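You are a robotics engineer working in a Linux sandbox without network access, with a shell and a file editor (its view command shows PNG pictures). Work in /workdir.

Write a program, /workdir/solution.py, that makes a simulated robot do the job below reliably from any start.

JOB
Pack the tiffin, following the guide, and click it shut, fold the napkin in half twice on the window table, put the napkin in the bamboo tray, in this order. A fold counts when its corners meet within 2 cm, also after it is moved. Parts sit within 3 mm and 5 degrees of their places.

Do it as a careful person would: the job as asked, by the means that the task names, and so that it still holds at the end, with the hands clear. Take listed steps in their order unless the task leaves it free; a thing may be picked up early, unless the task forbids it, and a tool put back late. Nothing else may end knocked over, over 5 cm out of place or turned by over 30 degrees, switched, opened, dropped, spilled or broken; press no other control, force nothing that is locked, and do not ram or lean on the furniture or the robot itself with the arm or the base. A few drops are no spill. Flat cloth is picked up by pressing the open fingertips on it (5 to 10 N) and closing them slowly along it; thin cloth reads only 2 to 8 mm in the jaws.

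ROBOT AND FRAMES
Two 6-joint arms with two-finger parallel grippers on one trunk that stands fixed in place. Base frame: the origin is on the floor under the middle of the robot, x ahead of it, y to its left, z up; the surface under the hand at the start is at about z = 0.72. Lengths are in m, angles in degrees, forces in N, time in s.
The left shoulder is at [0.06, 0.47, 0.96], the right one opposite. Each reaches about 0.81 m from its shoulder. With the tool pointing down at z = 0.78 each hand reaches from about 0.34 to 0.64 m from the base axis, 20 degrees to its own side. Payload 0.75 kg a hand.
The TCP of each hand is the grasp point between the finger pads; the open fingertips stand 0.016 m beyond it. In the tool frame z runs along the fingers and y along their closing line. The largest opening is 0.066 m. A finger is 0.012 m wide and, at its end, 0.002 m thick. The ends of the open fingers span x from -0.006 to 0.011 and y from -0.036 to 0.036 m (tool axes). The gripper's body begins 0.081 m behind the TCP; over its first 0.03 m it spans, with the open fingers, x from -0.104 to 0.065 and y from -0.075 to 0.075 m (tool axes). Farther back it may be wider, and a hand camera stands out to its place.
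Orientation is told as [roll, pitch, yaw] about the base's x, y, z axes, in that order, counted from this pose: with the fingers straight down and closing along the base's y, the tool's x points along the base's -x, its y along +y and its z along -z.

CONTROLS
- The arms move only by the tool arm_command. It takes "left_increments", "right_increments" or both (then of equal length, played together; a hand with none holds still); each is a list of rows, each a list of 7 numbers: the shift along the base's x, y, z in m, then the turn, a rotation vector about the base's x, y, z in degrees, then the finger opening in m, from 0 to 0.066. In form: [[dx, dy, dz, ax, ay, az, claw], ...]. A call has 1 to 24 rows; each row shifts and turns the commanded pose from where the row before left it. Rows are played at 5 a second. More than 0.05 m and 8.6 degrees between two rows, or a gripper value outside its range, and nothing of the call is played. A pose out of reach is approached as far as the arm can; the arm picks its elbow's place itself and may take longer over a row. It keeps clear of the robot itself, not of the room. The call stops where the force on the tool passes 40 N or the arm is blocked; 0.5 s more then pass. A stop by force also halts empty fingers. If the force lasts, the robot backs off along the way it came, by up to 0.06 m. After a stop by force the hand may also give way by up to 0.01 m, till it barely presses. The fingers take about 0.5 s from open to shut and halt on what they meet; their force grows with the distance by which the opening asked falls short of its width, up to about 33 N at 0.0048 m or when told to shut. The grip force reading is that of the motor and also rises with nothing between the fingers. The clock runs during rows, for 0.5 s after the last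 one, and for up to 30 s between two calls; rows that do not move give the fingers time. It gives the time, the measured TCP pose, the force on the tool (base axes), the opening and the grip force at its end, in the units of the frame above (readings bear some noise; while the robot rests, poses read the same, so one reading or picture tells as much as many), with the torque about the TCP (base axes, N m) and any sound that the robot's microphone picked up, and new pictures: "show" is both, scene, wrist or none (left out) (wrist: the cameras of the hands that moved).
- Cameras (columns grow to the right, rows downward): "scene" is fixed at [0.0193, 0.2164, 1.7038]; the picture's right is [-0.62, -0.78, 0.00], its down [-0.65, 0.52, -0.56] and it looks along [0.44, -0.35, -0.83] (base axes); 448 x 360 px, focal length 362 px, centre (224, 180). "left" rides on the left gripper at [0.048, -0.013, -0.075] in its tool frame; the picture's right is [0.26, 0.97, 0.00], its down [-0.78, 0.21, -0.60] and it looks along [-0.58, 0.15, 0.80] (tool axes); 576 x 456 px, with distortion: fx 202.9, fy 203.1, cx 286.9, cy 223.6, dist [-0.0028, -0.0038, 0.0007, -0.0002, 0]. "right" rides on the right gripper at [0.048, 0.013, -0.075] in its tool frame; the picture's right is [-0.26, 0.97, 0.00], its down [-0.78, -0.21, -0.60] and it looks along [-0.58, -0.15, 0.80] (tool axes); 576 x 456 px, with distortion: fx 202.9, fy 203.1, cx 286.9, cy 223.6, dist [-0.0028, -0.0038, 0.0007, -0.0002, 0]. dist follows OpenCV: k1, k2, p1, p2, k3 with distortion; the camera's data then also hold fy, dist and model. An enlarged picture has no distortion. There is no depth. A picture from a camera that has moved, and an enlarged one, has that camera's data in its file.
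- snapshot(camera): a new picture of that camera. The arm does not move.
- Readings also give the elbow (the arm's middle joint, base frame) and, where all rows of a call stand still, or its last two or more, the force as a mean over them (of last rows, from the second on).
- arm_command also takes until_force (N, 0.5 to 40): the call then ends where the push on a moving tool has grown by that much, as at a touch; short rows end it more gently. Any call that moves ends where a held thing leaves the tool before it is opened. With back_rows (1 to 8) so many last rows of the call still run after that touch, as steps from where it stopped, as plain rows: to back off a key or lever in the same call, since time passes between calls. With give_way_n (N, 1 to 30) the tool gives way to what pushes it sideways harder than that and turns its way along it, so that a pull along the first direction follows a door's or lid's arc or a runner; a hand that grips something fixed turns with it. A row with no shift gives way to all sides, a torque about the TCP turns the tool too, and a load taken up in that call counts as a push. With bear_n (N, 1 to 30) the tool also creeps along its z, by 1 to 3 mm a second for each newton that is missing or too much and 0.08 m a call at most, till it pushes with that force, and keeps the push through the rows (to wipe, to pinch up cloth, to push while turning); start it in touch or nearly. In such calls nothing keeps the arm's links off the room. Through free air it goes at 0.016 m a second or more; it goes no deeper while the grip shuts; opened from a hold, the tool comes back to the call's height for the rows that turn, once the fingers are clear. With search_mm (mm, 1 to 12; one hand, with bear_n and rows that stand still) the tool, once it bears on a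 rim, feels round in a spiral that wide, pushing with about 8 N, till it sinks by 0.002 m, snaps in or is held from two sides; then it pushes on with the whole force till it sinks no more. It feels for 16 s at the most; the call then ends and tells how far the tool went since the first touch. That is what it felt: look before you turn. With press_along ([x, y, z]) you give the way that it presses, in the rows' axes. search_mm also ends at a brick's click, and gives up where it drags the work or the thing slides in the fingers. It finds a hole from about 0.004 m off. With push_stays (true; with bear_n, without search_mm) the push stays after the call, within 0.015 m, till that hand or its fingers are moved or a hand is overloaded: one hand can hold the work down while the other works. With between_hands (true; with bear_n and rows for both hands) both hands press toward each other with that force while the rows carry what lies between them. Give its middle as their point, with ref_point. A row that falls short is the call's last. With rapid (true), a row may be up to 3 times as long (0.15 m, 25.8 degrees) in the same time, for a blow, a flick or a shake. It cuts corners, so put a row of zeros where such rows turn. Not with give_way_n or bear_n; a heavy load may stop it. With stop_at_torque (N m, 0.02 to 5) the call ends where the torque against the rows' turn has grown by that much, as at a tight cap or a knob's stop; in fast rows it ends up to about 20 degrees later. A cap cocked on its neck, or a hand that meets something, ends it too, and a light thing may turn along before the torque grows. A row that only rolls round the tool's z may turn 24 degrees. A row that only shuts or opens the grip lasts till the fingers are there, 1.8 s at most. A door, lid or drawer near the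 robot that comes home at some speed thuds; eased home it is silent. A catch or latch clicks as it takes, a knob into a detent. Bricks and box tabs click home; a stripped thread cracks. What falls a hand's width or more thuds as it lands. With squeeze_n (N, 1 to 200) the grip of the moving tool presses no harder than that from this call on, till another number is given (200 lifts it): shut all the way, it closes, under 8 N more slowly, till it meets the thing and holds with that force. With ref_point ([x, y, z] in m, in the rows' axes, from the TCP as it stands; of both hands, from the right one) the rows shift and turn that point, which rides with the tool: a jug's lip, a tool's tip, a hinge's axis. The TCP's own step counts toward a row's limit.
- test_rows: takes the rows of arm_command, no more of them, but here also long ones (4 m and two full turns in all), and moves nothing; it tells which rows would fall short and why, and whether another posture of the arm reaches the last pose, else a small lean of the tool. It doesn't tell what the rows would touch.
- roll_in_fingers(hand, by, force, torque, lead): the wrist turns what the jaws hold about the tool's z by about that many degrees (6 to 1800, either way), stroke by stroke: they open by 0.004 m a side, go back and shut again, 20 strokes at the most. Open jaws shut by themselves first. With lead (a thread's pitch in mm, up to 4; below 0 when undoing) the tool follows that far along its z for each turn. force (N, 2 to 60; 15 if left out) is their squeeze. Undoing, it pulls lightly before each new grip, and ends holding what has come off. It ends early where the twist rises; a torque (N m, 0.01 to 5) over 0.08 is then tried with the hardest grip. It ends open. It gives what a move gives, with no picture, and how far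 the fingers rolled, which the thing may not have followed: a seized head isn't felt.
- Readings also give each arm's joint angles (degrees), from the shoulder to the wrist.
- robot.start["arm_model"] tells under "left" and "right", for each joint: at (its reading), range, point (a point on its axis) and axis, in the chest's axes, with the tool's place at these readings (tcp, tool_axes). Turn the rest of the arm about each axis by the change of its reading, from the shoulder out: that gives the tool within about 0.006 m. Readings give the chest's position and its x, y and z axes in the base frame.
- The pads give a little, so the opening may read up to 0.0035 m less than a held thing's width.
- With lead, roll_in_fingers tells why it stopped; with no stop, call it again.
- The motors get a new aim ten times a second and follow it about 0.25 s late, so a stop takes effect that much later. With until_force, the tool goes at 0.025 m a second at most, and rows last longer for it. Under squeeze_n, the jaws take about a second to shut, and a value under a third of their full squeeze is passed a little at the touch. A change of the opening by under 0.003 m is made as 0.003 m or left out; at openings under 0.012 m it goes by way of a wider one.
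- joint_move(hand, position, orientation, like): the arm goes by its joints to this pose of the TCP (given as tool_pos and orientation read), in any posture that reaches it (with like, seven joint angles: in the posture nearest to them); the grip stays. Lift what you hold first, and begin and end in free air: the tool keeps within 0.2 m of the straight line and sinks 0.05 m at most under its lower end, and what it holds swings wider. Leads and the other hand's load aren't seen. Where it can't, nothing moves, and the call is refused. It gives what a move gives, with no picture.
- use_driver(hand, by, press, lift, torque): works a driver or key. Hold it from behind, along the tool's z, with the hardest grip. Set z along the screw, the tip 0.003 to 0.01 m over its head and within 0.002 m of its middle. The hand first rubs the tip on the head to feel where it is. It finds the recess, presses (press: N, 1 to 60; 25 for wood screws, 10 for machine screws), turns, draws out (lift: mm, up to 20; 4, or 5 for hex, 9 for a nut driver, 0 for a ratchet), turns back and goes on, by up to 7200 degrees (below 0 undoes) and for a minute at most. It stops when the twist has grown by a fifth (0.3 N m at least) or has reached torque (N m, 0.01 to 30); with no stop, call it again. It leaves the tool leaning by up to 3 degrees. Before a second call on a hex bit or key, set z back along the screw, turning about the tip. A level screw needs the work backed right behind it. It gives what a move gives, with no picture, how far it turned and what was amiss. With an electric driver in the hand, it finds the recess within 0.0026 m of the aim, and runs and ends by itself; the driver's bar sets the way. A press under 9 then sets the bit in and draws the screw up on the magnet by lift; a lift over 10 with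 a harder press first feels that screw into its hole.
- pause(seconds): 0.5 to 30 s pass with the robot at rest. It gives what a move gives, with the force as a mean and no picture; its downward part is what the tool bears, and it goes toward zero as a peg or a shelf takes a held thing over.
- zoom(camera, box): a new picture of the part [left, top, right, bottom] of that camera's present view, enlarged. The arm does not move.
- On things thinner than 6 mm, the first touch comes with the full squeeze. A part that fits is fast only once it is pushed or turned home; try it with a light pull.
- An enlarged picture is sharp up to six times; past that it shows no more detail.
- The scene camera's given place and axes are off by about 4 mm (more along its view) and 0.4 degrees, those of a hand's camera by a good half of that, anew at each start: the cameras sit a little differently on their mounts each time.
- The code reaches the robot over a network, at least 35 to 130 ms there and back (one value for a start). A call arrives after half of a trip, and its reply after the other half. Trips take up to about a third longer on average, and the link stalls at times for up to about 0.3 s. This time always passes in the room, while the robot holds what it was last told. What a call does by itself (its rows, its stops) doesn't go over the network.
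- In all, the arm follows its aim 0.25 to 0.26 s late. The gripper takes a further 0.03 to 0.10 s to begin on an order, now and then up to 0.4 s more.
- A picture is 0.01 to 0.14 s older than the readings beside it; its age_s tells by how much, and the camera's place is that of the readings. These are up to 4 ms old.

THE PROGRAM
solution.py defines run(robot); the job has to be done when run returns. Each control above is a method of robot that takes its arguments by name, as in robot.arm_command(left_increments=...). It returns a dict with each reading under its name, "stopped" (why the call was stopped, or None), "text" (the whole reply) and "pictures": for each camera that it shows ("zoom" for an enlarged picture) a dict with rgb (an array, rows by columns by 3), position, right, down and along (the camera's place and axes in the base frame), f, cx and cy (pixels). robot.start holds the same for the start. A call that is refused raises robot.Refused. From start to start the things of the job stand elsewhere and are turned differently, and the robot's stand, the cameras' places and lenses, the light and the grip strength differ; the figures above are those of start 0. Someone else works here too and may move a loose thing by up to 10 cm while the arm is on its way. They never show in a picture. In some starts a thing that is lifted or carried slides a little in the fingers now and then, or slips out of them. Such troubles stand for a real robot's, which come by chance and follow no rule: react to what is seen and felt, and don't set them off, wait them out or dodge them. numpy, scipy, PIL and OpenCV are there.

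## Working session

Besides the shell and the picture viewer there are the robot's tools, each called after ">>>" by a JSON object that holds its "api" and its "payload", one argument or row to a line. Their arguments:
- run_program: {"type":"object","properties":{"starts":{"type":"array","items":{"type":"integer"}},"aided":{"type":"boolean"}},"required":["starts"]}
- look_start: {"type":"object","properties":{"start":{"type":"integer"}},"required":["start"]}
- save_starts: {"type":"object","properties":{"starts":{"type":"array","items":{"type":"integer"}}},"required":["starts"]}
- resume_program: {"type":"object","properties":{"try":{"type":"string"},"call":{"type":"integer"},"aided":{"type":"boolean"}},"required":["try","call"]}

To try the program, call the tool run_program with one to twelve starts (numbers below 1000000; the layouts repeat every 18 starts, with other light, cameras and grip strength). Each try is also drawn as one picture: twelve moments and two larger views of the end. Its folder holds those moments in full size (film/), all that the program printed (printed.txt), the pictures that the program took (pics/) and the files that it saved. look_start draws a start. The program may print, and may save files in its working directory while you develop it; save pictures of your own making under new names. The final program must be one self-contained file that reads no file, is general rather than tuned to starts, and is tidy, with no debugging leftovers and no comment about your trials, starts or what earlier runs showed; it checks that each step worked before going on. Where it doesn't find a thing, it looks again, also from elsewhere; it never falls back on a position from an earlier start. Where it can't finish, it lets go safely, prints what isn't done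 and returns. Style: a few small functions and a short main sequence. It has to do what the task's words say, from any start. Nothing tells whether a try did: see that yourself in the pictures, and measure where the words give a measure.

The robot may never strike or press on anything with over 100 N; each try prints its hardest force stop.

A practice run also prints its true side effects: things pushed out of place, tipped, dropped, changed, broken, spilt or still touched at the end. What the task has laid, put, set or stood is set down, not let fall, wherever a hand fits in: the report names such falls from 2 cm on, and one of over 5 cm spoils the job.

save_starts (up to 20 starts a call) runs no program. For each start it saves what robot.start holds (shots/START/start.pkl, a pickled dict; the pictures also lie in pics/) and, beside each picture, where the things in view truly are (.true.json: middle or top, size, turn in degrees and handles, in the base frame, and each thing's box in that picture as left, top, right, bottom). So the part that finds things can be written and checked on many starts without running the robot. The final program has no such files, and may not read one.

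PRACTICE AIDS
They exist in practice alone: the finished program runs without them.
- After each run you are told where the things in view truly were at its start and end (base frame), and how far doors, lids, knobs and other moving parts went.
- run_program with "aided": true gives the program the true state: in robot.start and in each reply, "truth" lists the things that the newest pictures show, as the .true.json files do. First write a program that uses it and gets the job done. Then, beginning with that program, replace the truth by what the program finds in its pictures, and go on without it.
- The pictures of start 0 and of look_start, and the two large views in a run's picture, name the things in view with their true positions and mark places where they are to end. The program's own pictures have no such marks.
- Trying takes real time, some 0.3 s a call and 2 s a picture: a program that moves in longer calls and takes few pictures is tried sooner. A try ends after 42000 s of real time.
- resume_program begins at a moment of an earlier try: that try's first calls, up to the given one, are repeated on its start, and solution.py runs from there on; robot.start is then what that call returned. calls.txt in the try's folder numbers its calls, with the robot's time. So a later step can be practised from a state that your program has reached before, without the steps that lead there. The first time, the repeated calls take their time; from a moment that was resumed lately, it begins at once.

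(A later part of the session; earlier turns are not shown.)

```bash
cd /workdir && sed -n 331,610p src/70_napkin.py; cut -c1-900 runs/153_start2/printed.txt
```

```text
        stroke(dict.fromkeys(aims, np.arange(0.012, 0.05, 0.006)))
        lift_off(aims, 0.016)
        for arm in aims:
            arm.grip(RIDGE)
    raise Mishap("the napkin is not in the fingers")


def beside(corner, way, ahead, inward):
    """A point of the doubled napkin: ahead of an open corner along the way that it lies, and inward from its open edge."""
    return at(corner + ahead * heading(way) - inward * heading(way + np.pi / 2), TABLE_Z)


def overhang(arm, box, near, length):
    """Slide the napkin till its left end stands out so far past the table's edge; give its open corner and its way."""
    edge, slant = table_edge(arm)
    out, way = heading(slant + np.pi / 2), slant - np.radians(87)
    goal = edge + (max(near + 0.15, 0.41) - edge[0]) * heading(slant) + length * out
    corner, lies = box.middle - box.sides / 2 @ box.axes, wrap(box.angle + np.pi / 2)
    for slack in (-0.002, 0.005, 0.007):
        spot = beside(corner, lies, 0.045, 0.055)
        shift = beside(goal, way, 0.045, 0.055) - spot
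        slide_napkin(arm, tip_pose(spot, hand_pose(lies + np.pi)), shift + slack * np.sign(shift @ out) * out, way - lies)
        arm.move(*tip_pose(goal + 0.075 * UP, hand_pose(slant)))
        corner, lies = find_corner(look(arm), goal, way, -1)
        DEBUG("slid", corner - goal)
        if -0.003 < (corner - goal) @ out < 0.008:
            return corner, way
    raise Mishap("the napkin does not slide to the table's edge")


def pinch_faces(arm, spot, way):
    """Take all layers that overhang the table by their faces, with the fingertips at spot, and stand the hand up over the table."""
    def pose(ahead, height, lean=1.3):
        return tip_pose(spot + ahead * heading(way) + height * UP, hand_pose(way + np.pi / 2, lean, way))

    arm.opening = 0.06
    arm.move(*pose(-0.06, 0.07))
    arm.move(*pose(-0.05, 0), within=0.002)
    arm.move(*pose(0, 0.001), step=0.008, within=0.0015)
    arm.grip(0.012, 6, squeeze_n=200)
    arm.grip(0.0)
    arm.grip(0.0)
    DEBUG("face", arm)
    if arm.width < 0.0005:
        raise Mishap("the napkin's corner is not in the fingers")
    sweep({arm: [pose(0.015 * share, 0.005, 1.3 - share) for share in (0, 0.5, 1)]}, 0.01)


def draw_back(left, right, corner, way, goal):
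    """Press on the far end and draw the napkin back on to the table, the held corner following."""
    right.opening = 0.04
    pos, rot = right.reaching(beside(corner, way, 0.23, 0.075), hand_pose(way + np.radians(150)))
    right.move(*right.reaching(pos + 0.12 * UP, rot))
    press_on({right: (pos, rot)}, LIGHT_PRESS)
    ends = {right: (beside(goal, SECOND_WAY, 0.23, 0.075), hand_pose(np.pi / 2, 0.1, np.pi / 2)),
            left: (beside(goal, SECOND_WAY, STUB, INSET), hand_pose(SECOND_WAY + np.pi / 2, 0.25, SECOND_WAY))}
    starts = {arm: (arm.tip, arm.rot) for arm in ends}
    for share in (0.25, 0.5, 0.75, 1, 1):
        rows = {}
        for arm, (tip, rot) in starts.items():
            pos, rot = tip_pose(tip + share * (ends[arm][0] - tip), turn(share * turn_between(rot, ends[arm][1])) @ rot)
            rows[arm] = [[*at(pos - arm.pos, 0) / 6, *np.degrees(turn_between(arm.rot, rot)) / 6, arm.opening]] * 6
        play(rows, **LIGHT_PRESS)
    lift_off([right], 0.016)
    lift_off([left], 0.006)
    right.move(*right.reaching(right.tip + 0.07 * UP, right.rot))


def pinch_edge(arm, rot, edge, inward, depth):
    """Stand an edge up in the jaws: one fingertip holds the cloth this deep inside while the other scoops; tell whether it is held."""
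    arm.opening = 0.034
    press_on({arm: tip_pose(edge + (depth - arm.opening / 2) * inward, rot)}, tilt=0.025 * rot[:, 1] @ inward)
    widths = [*np.arange(0.03, 0.0105, -0.004), 0, 0]
    play({arm: [[*0.0025 * inward, 0, 0, 0, width] for width in widths] + [[0] * 7] * 2}, **PRESS)
    arm.opening = 0.0
    lift_off([arm], 0.01)
    DEBUG("raised", arm)
    return 0.0005 < arm.width < 0.003 or arm.width > 0.006            # between these, the edge has doubled over


def pinch_hem(arm, rot, spot, way):
    """Pinch the hem near this point, found by sight."""
    ahead = heading(way)
    for depth in (0.025, 0.029, 0.037):
        arm.opening = OPEN
        arm.move(*arm.reaching(spot + 0.035 * ahead + 0.06 * UP, rot))
        shift = hem(look(arm), beside(spot, way, 0, -0.014), -ahead)
        DEBUG("end", shift)
        if pinch_edge(arm, rot, spot - shift * ahead, ahead, depth):
            return
        arm.grip(0.03, 3)
        arm.move(arm.pos + 0.03 * UP)
    raise Mishap("the napkin's hem is not in the fingers")


def hem_poses(left, right, tip, way, lean):
    """Both hands' poses on the taut hem, the left fingertips at tip: leant apart, and backward as far as the reach allows."""
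    rots = [leaning(-lean, way) @ hand_pose(way + np.pi / 2, side, way + np.pi / 2) for side in APART]
    return {left: left.reaching(tip, rots[0], way),
            right: right.reaching(tip - (SPAN + 0.01) * heading(way + np.pi / 2) + 0.002 * UP, rots[1], way + np.pi)}


def lay_over(left, right, way):
    """Lift the held hem, which draws the far end nearer, and lay it on that end; give that corner and the way."""
    start, back, way = left.tip, -heading(way - 0.15), way - 0.08
    poses = [hem_poses(left, right, at(start + length * back, TABLE_Z + height), way, lean) for length, height, lean in LIFT]
    sweep({arm: [both[arm] for both in poses] for arm in (left, right)}, 0.015)
    for inward, height, lean in ((0, 0.07, 0.25), (INSET, 0.038, 0.31), (INSET, 0.007, 0.36)):
        view = look(left)
        points = Cloth([view], left.tip + 0.08 * heading(way), 0.1).points
        far = at(points[(points @ heading(way + np.pi / 4)[:2]).argmax()], TABLE_Z)
        way = weave(view, beside(far, way, -0.04, 0.04), way) if height > 0.01 else way
        DEBUG("far", far, way)
        spot = beside(far, way, -0.011 - height, inward)              # on this slope the flap neither pleats nor drags
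        settle(hem_poses(left, right, spot + height * UP, way, lean), 0.002 + height / 20)
    DEBUG("set", left, way)
    return far, way


def slip_out(arms, way):
    """Open a little and withdraw forward, so that the standing hem falls that way."""
    for opening, ahead, rise in ((0.008, 0.007, 0.006), (0.02, 0.016, 0.01), (0.02, 0.015, 0.012)):
        for arm in arms:
            arm.opening = opening
        sweep({arm: [arm.reaching(arm.tip + ahead * heading(way) + rise * UP, arm.rot, way)] for arm in arms}, 0.005)


def smooth(arm, spot, way):
    """Hold the cloth down with one fingertip while the other strokes the standing hem flat."""
    arm.opening = 0.012
    press_on({arm: arm.reaching(spot, hand_pose(way + np.pi / 2, 0.06, way), way)}, LIGHT_PRESS, tilt=None)
    widths = np.arange(0.018, 0.061, 0.006)
    play({arm: [[*0.003 * heading(way), 0, 0, 0, width] for width in widths]}, **LIGHT_PRESS)
    arm.opening = widths[-1]
    lift_off([arm], 0.016)


def second_fold(left, right, box, near):
    """Take the doubled napkin's left end in both hands and lay it on the other end."""
    corner, way = overhang(left, box, near, STUB + 0.004)
    pinch_faces(left, beside(corner, way, STUB, INSET), way)
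    draw_back(left, right, corner, way, beside(np.array([max(near + 0.02, 0.295), 0.125, 0]), SECOND_WAY, 0, -NAPKIN / 2))
    way, corner = SECOND_WAY, beside(left.tip, SECOND_WAY, -STUB, -INSET)
    DEBUG("back", corner, way)
    rots = [hand_pose(way + np.pi / 2, side, way + np.pi / 2) for side in APART]
    left.move(*tip_pose(at(left.tip, TABLE_Z + 0.01), rots[0]), step=0.01)
    pinch_hem(right, rots[1], beside(corner, way, 0, INSET + SPAN), way)
    far, way = lay_over(left, right, way)
    slip_out((left, right), way)
    DEBUG("up", left, way)
    right.move(*right.reaching(right.tip + 0.06 * UP + 0.08 * heading(way - 0.5), right.rot))
    smooth(left, beside(far, way, -0.048, 0.018), way)
    left.opening = OPEN
    left.move(*left.reaching(far + 0.075 * UP, hand_pose(way + np.pi / 2)))
    DEBUG("folded", far, way)
    return beside(far, way, -NAPKIN / 4, NAPKIN / 4), way + np.pi


def hand_over(left, right):
    """Lift the napkin by the held corner and pass it to the right hand, which takes all four layers beside the left."""
    start, steps = left.tip, ([0, -0.01, 0.04], [-0.02, -0.05, 0.12], [-0.02, -0.08, 0.21])
    sweep({left: [left.reaching(start + step, left.rot) for step in steps]}, 0.015)
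    left.move(*tip_pose(np.array([0.4, 0.0, 0.94]), hand_pose(-np.pi / 2, 0.75, -np.pi / 2)), step=0.02, within=0.004)
    (inward, _, down), rot = left.rot.T, left.rot @ turn([0, np.pi / 2, 0])
    right.opening = OPEN
    right.move(*tip_pose(left.tip + 0.013 * down - 0.08 * inward, rot), within=0.003)
    DEBUG("see", "before", right)
    for depth, least in ((0, 0.0024), (0.01, 0.0005)):
        right.move(*tip_pose(left.tip + (0.013 + depth / 3) * down + depth * inward, rot), step=0.01, within=0.0015)
        right.grip(0.0, 6, squeeze_n=200)
        DEBUG("passed", right)
        if right.width > least:
            left.grip(0.014, 2)
            left.move(left.pos - 0.06 * down, step=0.01)
            return park(left)
        right.grip(0.04, 2)
    raise Mishap("the napkin is not in the right hand")


def put_napkin(bench, tray):
    """Draw the hanging napkin over the tray's right rim, lay it flat inside and let go."""
    arm = bench.arm

    def pose(along, height, lean):
        return tip_pose(at(tray.pos + along * heading(way) + 0.022 * heading(way + np.pi / 2), TRAY_FLOOR + height), hand_pose(way - np.pi / 2, -lean, way))

    way = np.pi / 2
    for _ in range(3):
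        place = tray.pos
        arm.move(*pose(0, 0.19, 0), step=0.02)
        if bench.confirm(tray, look(arm)) and gap(place, tray.pos) < 0.03:
            break
    DEBUG("entry", tray)
    way = wrap(tray.yaw, np.pi / 2) + np.pi / 2
    sweep({arm: [pose(*place) for place in INTO_TRAY]}, 0.012)
    settle({arm: pose(*INTO_TRAY[-1])}, 0.003)
    DEBUG("laid", way)
    slip_out([arm], way)
    arm.move(arm.pos + 0.1 * UP)
    DEBUG("stowed", way)


def folds(box):
    """How often the napkin is folded, by its size; None if it lies in no such shape."""
    for count, sides in enumerate(((1, 1), (0.5, 1), (0.5, 0.5))):
        if np.abs(box.sides - NAPKIN * np.array(sides)).max() < 0.03:
            return count


def start_over(left, right, mishap):
    print(f"napkin: {mishap}; trying again")
    DEBUG("mishap", mishap)
    retire(right)
    retire(left)


def fold_napkin(left, right, near):
    """Fold the napkin twice, going by how it is seen to lie; give its box."""
    box, view = survey(left, np.array([near + 0.2, 0.1, TABLE_Z]))
    for _ in range(8):
        guess, angle = box.middle, box.angle
        if folds(box) is None:
            raise Trouble("the napkin is crumpled")
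        if folds(box) == 2:
            return box
        try:
            if folds(box) == 1:
                guess, angle = second_fold(left, right, box, near)
            elif line_ends(left, right, box):
                first_fold(left, right, box, box.axes[0] * np.sign(CHECKS / 4 - abs(stripes(view, box.middle, box.axes[0], 0.1))))
                guess, angle = FIRST_END - 0.06 * heading(FIRST_WAY), FIRST_WAY
            else:
                guess = np.array([max(0.39, near + 0.16), 0.08, TABLE_Z])
                shift = guess - box.middle
                slide_napkin(left, left.reaching(box.middle + 0.07 * unit(shift), hand_pose(wrap(bearing(shift), np.pi))), shift)
        except Mishap as mishap:
            start_over(left, right, mishap)
        park(right)
        box, view = survey(left, guess, angle)
    raise Trouble("the napkin does not let itself be folded")


def fetch_napkin(left, right, box, near):
    """Take the folded napkin by its four corners at the table's edge, and pass it to the right hand."""
    for _ in range(3):
        guess = box.middle
        try:
            corner, way = overhang(left, box, near, STUB + 0.007)
            guess = beside(corner, way, NAPKIN / 4, NAPKIN / 4)
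            pinch_faces(left, beside(corner, way, STUB + 0.003, 0.027), way)
            return hand_over(left, right)
        except Mishap as mishap:
            start_over(left, right, mishap)
        box, _ = survey(left, guess, box.angle + 0.6 * wrap(np.pi - box.angle))
        if folds(box) != 2:
            break
    raise Trouble("the folded napkin cannot be taken")


def stow_napkin(bench):
    """Lay the held napkin in the tray, and see that it lies folded and well inside."""
    arm, (tray,) = bench.arm, bench.all("tray")
    put_napkin(bench, tray)
    for _ in range(3):
        view = look_down(bench, tray.pos, TRAY_FLOOR + 0.17)
        bench.confirm(tray, view)
        box = Cloth([view], tray.pos, 0.11, TRAY_FLOOR + 0.004).box(tray.yaw)
        shift = at(tray.pos - box.middle, 0)
        DEBUG("in tray", box, shift)
        if folds(box) != 2:
            break
        if np.abs(box.axes @ shift).max() < 0.025:
            return
        slide_napkin(arm, arm.reaching(at(box.middle + 0.03 * unit(shift), TRAY_FLOOR), arm.rot), shift)
    raise Trouble("the napkin does not lie folded in the tray")
<yellow tin 0.74 moved 29> re snap 23 ro ro ro <roti 0.26 moved 1> gr snap 23 la la la la la la la li snap 16 
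TIFFIN t=721 Y[566,-448] re[0,0,40] ro[0,22]y0 ro[-4,-24]y0 ro[-2,-1]y0 gr[0,0,83] la[19,21] la[17,-17] la[-22,-18]t157 la[-18,19] li[0,0,119]
box [449,133] 16 [261,260] box [430,81] 13 [260,260] hov [[9,3]] l-1r-4 r+0 w 2.2 1.9 <l-1,32> <r-0,33> hang [-2,-7] 
  F1 [[1,-3],[-1,3]]
box [134,268] table 351 1.0 7 slid [-11,4] face 1.9 [17,18] back [[-1,-3],[1,2]] end 2 w1.9 far [491,175] -46 d124 napkin: the hands cannot keep in step; trying again
  !! t=979.2 ['stopped in row 4 (left hand): the force on the tool changed by as much as was asked; the commanded pose now li']
box [144,140] box [148,138] table 350 1.0 5 napkin: the left arm cannot reach [0.383 0.23  0.766]; trying again
TROUBLE stop
The left hand is not parked (the left arm cannot reach [0.385 0.227 0.946])
```

```bash
cd /workdir; ./build.sh; grep -ho "MAX [0-9]*\|^box \[[0-9,]*\] [-0-9]* \[[0-9,]*\] table" runs/15[23]_*/printed.txt | tr '\n' ' ' | sed 's/table//g'; cat > an30.py <<'E'
from off import *
d=load('runs/153_start6/state.pkl',6)
ims=[]
for v in [v for v in d.views if v.arm.side=='right'][:2]+[v for v in d.views if v.arm.side=='left'][2:3]:
    ims.append(showcloth(v,v.tcp,.19)[...,::-1])
cv2.imwrite('v/a.png',np.hstack(ims))
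L,R=d.L,d.R; print(np.degrees(L.limits).T)
for far,way in ((P(.455,.185,.72),-48),(P(.47,.19,.72),-45),(P(.491,.175,.72),-46)):
  way=D(way)
  for inward, height, lean in ((0, 0.07, 0.25), (INSET, 0.038, 0.31), (INSET, 0.007, 0.36)):
    ps=hem_poses(L,R,beside(far, way, -0.011 - height, inward)+height*UP,way,lean); p,r=ps[R]; r2=R.reaching(p+r@TIP,leaning(-lean, way) @ hand_pose(way + np.pi / 2, APART[1], way + np.pi / 2))[1]
    f=lambda r:np.degrees(np.arcsin([-r[:,2]@heading(way),r[:,2]@heading(way+np.pi/2)])).round()
    q=R.posture(p,r,-1); print('L',f(ps[L][1]),'R',f(r),None if q is None else np.degrees(q[1:3]).round(),'radial',f(r2))
E
python3 an30.py; grep -o "box.*hang" runs/153_start6/printed.txt
```

```text
MAX 24 box [353,179] 110 [134,135]  MAX 190 MAX 12 box [386,179] 127 [132,134]  MAX 11 MAX 6 box [352,181] 133 [132,132]  MAX 7 MAX 10 box [365,199] 130 [129,136]  MAX 13 MAX 6 box [369,194] 132 [131,134]  MAX 9 MAX 10 box [345,188] 125 [126,135]  MAX 10 MAX 17 box [368,163] 155 [124,134]  MAX 9 MAX 14 box [396,197] 125 [130,137]  MAX 17 MAX 18 box [369,177] 132 [130,134]  MAX 14 MAX 6 box [373,174] 148 [125,135]  MAX 6 MAX 6 box [381,191] 129 [130,133]  MAX 9 [[-175. -104.    2. -175. -105. -175.]
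 [ 175.   70.  178.  175.  126.  175.]]
L [ 14. -19.] R [25. 32.] [64. 43.] radial [14. 38.]
L [ 17. -19.] R [15. 32.] [62. 49.] radial [15. 32.]
L [ 19. -19.] R [17. 32.] [63. 55.] radial [17. 32.]
L [ 14. -19.] R [12. 32.] None radial [15. 40.]
L [ 17. -19.] R [23. 32.] [64. 48.] radial [16. 34.]
L [ 19. -19.] R [17. 32.] [66. 49.] radial [18. 36.]
L [ 14. -19.] R [12. 32.] [73. 20.] radial [14. 38.]
L [ 17. -19.] R [17. 32.] [64. 47.] radial [16. 34.]
L [ 13. -19.] R [17. 32.] [66. 50.] radial [18. 36.]
box [434,80] -10 [257,258] hov [[1,20]] l-4r-1 l+5 l+2 w 2.0 2.0 <l+2,33> <r+0,33> hang
```

View /workdir/v/a.png

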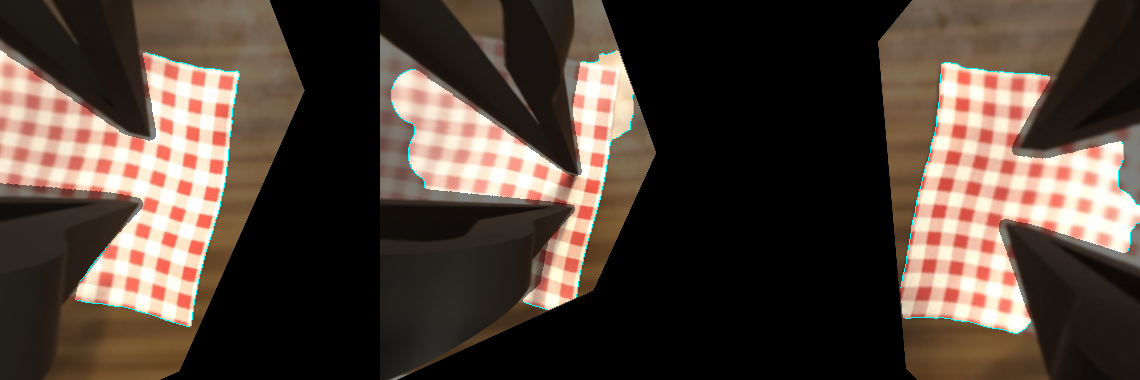

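```bash
cd /workdir && cp src/70_napkin.py old/70_napkin_N.py && cat > an31.py <<'E'
from off import *
d=load('runs/153_start6/state.pkl',6); L,R=d.L,d.R
way=SECOND_WAY; start=beside(beside(P(.295,.125,0),way,0,-.13),way,STUB,INSET); back=-heading(way-.15); way-=.08
for length,height,lean in LIFT:
    ps=hem_poses(L,R,at(start+length*back,TABLE_Z+height),way,lean); p,r=ps[R]; r2=R.reaching(p+r@TIP,leaning(-lean, way) @ hand_pose(way + np.pi / 2, APART[1], way + np.pi / 2))[1]
    f=lambda r:np.degrees(np.arcsin([-r[:,2]@heading(way),r[:,2]@heading(way+np.pi/2)])).round()
    q=R.posture(p,r,-1); print('L',f(ps[L][1]),'R',f(r),None if q is None else np.degrees(q[1:3]).round(),'radial',f(r2))
E
python3 an31.py
```

```text
L [  5. -19.] R [ 5. 32.] [60. 51.] radial [ 5. 32.]
L [ 22. -19.] R [19. 32.] [56. 51.] radial [19. 32.]
L [ 38. -19.] R [33. 32.] [54. 49.] radial [33. 32.]
L [ 38. -19.] R [33. 32.] [61. 41.] radial [33. 32.]
L [ 32. -19.] R [30. 32.] [63. 42.] radial [30. 33.]
L [ 14. -19.] R [23. 32.] [63. 44.] radial [18. 40.]
```

```bash
cd /workdir && python3 - <<'E'
s=open('src/70_napkin.py').read()
def rep(a,b):
    global s
    assert s.count(a)==1,a
    s=s.replace(a,b)
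rep("0.002 * UP, rots[1], way + np.pi)}","0.002 * UP, rots[1])}")
rep("""            middle = middle + axis * np.mean(shifts or [0])
""","""            if shifts:                                                # where the checks fade in the glare, an edge is false
                middle = middle + axis * (np.mean(shifts) if np.ptp(shifts) < 0.015 else min(shifts, key=abs))
""")
i=s.index("def folds(box)"); j=s.index("def start_over"); f=s[i:j]; s=s[:i]+s[j:]
rep("def survey(arm, guess, near=0.0):", f+"def survey(arm, guess):")
rep("""            box = Cloth(views, centre, 0.33).box(near)
""","""            cloth = Cloth(views, centre, 0.33)
            box = cloth.box(BEARINGS[folds(cloth.box(FIRST_WAY)) or 0])
""")
rep("""Box = namedtuple("Box", "middle sides angle axes")
""","""
# The rectangle round the napkin. Once folded, its axes point away from the open corner, the first one near these bearings.
Box = namedtuple("Box", "middle sides angle axes")
BEARINGS = (0.0, FIRST_WAY, np.radians(148))
""")
rep("""    return beside(far, way, -NAPKIN / 4, NAPKIN / 4), way + np.pi
""","""    return beside(far, way, -NAPKIN / 4, NAPKIN / 4)
""")
rep('''and lay it on the other end."""''','''and lay it on the other end; give its middle."""''')
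rep("""        guess, angle = box.middle, box.angle
""","""        guess = box.middle
""")
rep("guess, angle = second_fold(","guess = second_fold(")
rep("guess, angle = FIRST_END - 0.06 * heading(FIRST_WAY), FIRST_WAY","guess = FIRST_END - 0.06 * heading(FIRST_WAY)")
rep("survey(left, guess, angle)","survey(left, guess)")
rep("survey(left, guess, box.angle + 0.6 * wrap(np.pi - box.angle))","survey(left, guess)")
open('src/70_napkin.py','w').write(s)
s=open('src/20_arm.py').read()
rep("""            if path[-1] is None or (np.abs(path[-1] - self.offsets - self.limits.T) < 0.005).any():
""","""            if path[-1] is None or self.spare(path[-1]) < -0.15:
""")
rep("""        inside = (np.abs(q - self.offsets - self.limits.mean(1)) < np.ptp(self.limits, axis=1) / 2 - margin).all()
        return q if inside and q[4] > 0.15 else None
""","""        return q if self.spare(q) > margin and q[4] > 0.15 else None
""")
rep("""    def trace(self, poses, q=None):""",'''    def spare(self, q):
        """How far the joints are from the ends of their ranges."""
        return (np.ptp(self.limits, axis=1) / 2 - np.abs(q - self.offsets - self.limits.mean(1))).min()

    def trace(self, poses):''')
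rep("path = [(self.q if q is None else q) + self.offsets]","path = [self.q + self.offsets]")
open('src/20_arm.py','w').write(s)
s=open('t_h.py').read()
rep("""            def box(s,n): return d.boxes.pop(0)
""","""            def box(s,n): return d.boxes[0]
""")
rep("""        def srv(arm,guess,near=0,inner=survey):
            b=d.boxes[0]; print('survey',m(guess),m(b.middle),round(np.degrees(near))); return inner(arm,b.middle,near)""","""        def srv(arm,guess,inner=survey):
            b=d.boxes[0]; print('survey',m(guess),m(b.middle)); r=inner(arm,b.middle); d.boxes.pop(0); return r""")
open('t_h.py','w').write(s)
s=open('t70.py').read()
rep("""        if tag=='gripped': print(a[0].thing.kind[:2],end=' ')
""","""        if tag=='gripped': print(a[0].thing.kind[:2],end=' ')
        if tag=='over' and not a[0].thing.small: inner(tag,*a)
""")
rep("a[1].support<.3 or","a[1].support<.22 or")
open('t70.py','w').write(s)
s=open('t_tif.py').read()
rep("p('over',mm(e[:2],1))","p(mm(e[:2]))")
open('t_tif.py','w').write(s)
E
grep -n "trace(" src/*; cat t_common.py t_h.py t55.py > t.py; ./build.sh t.py; DRY=1 python3 dry.py 10 | grep -v 'near!' | cut -c1-150 | tail -22; cat t_common.py t_tif.py t22.py > t.py; ./build.sh t.py; DRY=1 python3 dry.py 10 | tail -5 | cut -c1-300;  cat t_common.py t_h.py t_tif.py t70.py > t.py; ./build.sh t.py
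```

```text
src/20_arm.py:72:    def trace(self, poses):
src/20_arm.py:163:        path = arm.trace(way)
survey [410,100,720] [400,70,720]
survey [428,16,720] [417,10,720]
face l [399,303,722] q[ -7  57 114  83  75 -80] l74 r [309,-330,951] q[ 29 -10 120   0  71  57] l0 
back l [406,165,740] q[ 38  34 104  11  30  60] l13 r [459,-46,834] q[ 46  52  46   4  77 -45] l5 
far l [378,240,791] q[31 38 88  8 77 55] l23 r [310,213,811] q[ 74  63  44 -31  33  76] l47 
far l [404,243,790] q[29 41 82  8 80 54] l23 r [333,210,794] q[ 72  64  46 -37  26  80] l50 
far l [406,208,758] q[33 50 72  7 83 59] l25 r [335,176,762] q[ 70  64  47 -20  34  63] l38 
set l [419,180,727] q[35 61 56  7 90 62] l27 r [348,148,731] q[ 67  62  57 -18  25  61] l37 
up l [437,145,757] q[36 63 45  9 95 63] l24 r [362,116,764] q[ 64  53  69 -16  21  57] l38 
folded l [446,165,808] q[38 36 83  0 60 64] l1 r [357,37,826] q[ 61  34  93 -12  16  52] l38 
survey [351,201,720] [365,195,720]
face l [385,303,721] q[ -7  56 116  84  75 -83] l74 r [309,-329,952] q[ 29 -10 119   0  71  57] l0 
passed l [401,0,940] q[ 44  27  83  43  47 -70] l43 r [401,-8,933] q[42 26 90 53 43 98] l47 
passed l [401,0,940] q[ 44  27  83  43  47 -70] l43 r [401,-3,924] q[42 27 89 54 42 97] l47 
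laid l [311,330,950] q[ 29 -10 119   0  71  57] l0 r [338,-239,743] q[ 53  46  90 -24  78  65] l39 
stowed l [311,330,950] q[ 29 -10 119   0  71  57] l0 r [339,-200,874] q[ 55  36  79 -22  98  58] l39 
TROUBLE the napkin does not lie folded in the tray
dry ok 354.6000000000002 217
[re 31 w24 y-16 l0] [re 15 w24 y1 l0] [re 15 w24 y1 l0] [re 15 w24 y1 l0] [re 15 w24 y1 l0] [re 15 w24 y1 l0] [re 15 w24 y1 l0] [re 15 w24 y1 l0] [re 15 w24 y1 l0] [re 15 w24 y1 l0] TROUBLE the red tin is not in its place
dry ok 242.80000000000015 203
```

```bash
cd /workdir && sed -i "s/Bench.confirm=lambda \*a:True$/Bench.confirm=lambda *a:True; globals()['still_there']=lambda *a:True/" t_tif.py; cat t_common.py t_tif.py t22.py > t.py; ./build.sh t.py; for s in 10 9 2; do DRY=1 python3 dry.py $s | tail -2 | cut -c1-300; done;  cat t_common.py t_h.py t_tif.py t70.py > t.py; ./build.sh t.py
```

```text
[re 31 w24 y-16 l0] [ro 18 w38 y92 l0] [ro 11 w38 y92 l0] [ro 14 w38 y-81 l0] [gr 28 w24 y-16 l0] [la 8 w54 y12 l17] [la 15 w54 y20 l17] [la 13 w54 y6 l17] [la 22 w54 y13 l17] [li 10 w45 y-16 l0] dry ok 346.0000000000006 240
[re 31 w24 y0 l0] [ro 18 w38 y94 l0] [ro 8 w38 y80 l0] [ro 14 w38 y89 l0] [gr 28 w24 y-18 l0] [la 13 w54 y18 l17] [la 14 w54 y-1 l17] [la 22 w54 y18 l17] [la 10 w54 y29 l45] [li 6 w45 y-72 l0] dry ok 327.40000000000026 210
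[re 28 w24 y-1 l0] [ro 15 w38 y2 l0] [ro 18 w38 y43 l0] [ro 14 w38 y13 l0] [gr 29 w24 y-19 l0] [la 11 w54 y17 l5] [la 14 w54 y-11 l17] [la 9 w54 y26 l17] [la 11 w54 y22 l34] [li 14 w45 y-1 l0] dry ok 368.80000000000064 277
```

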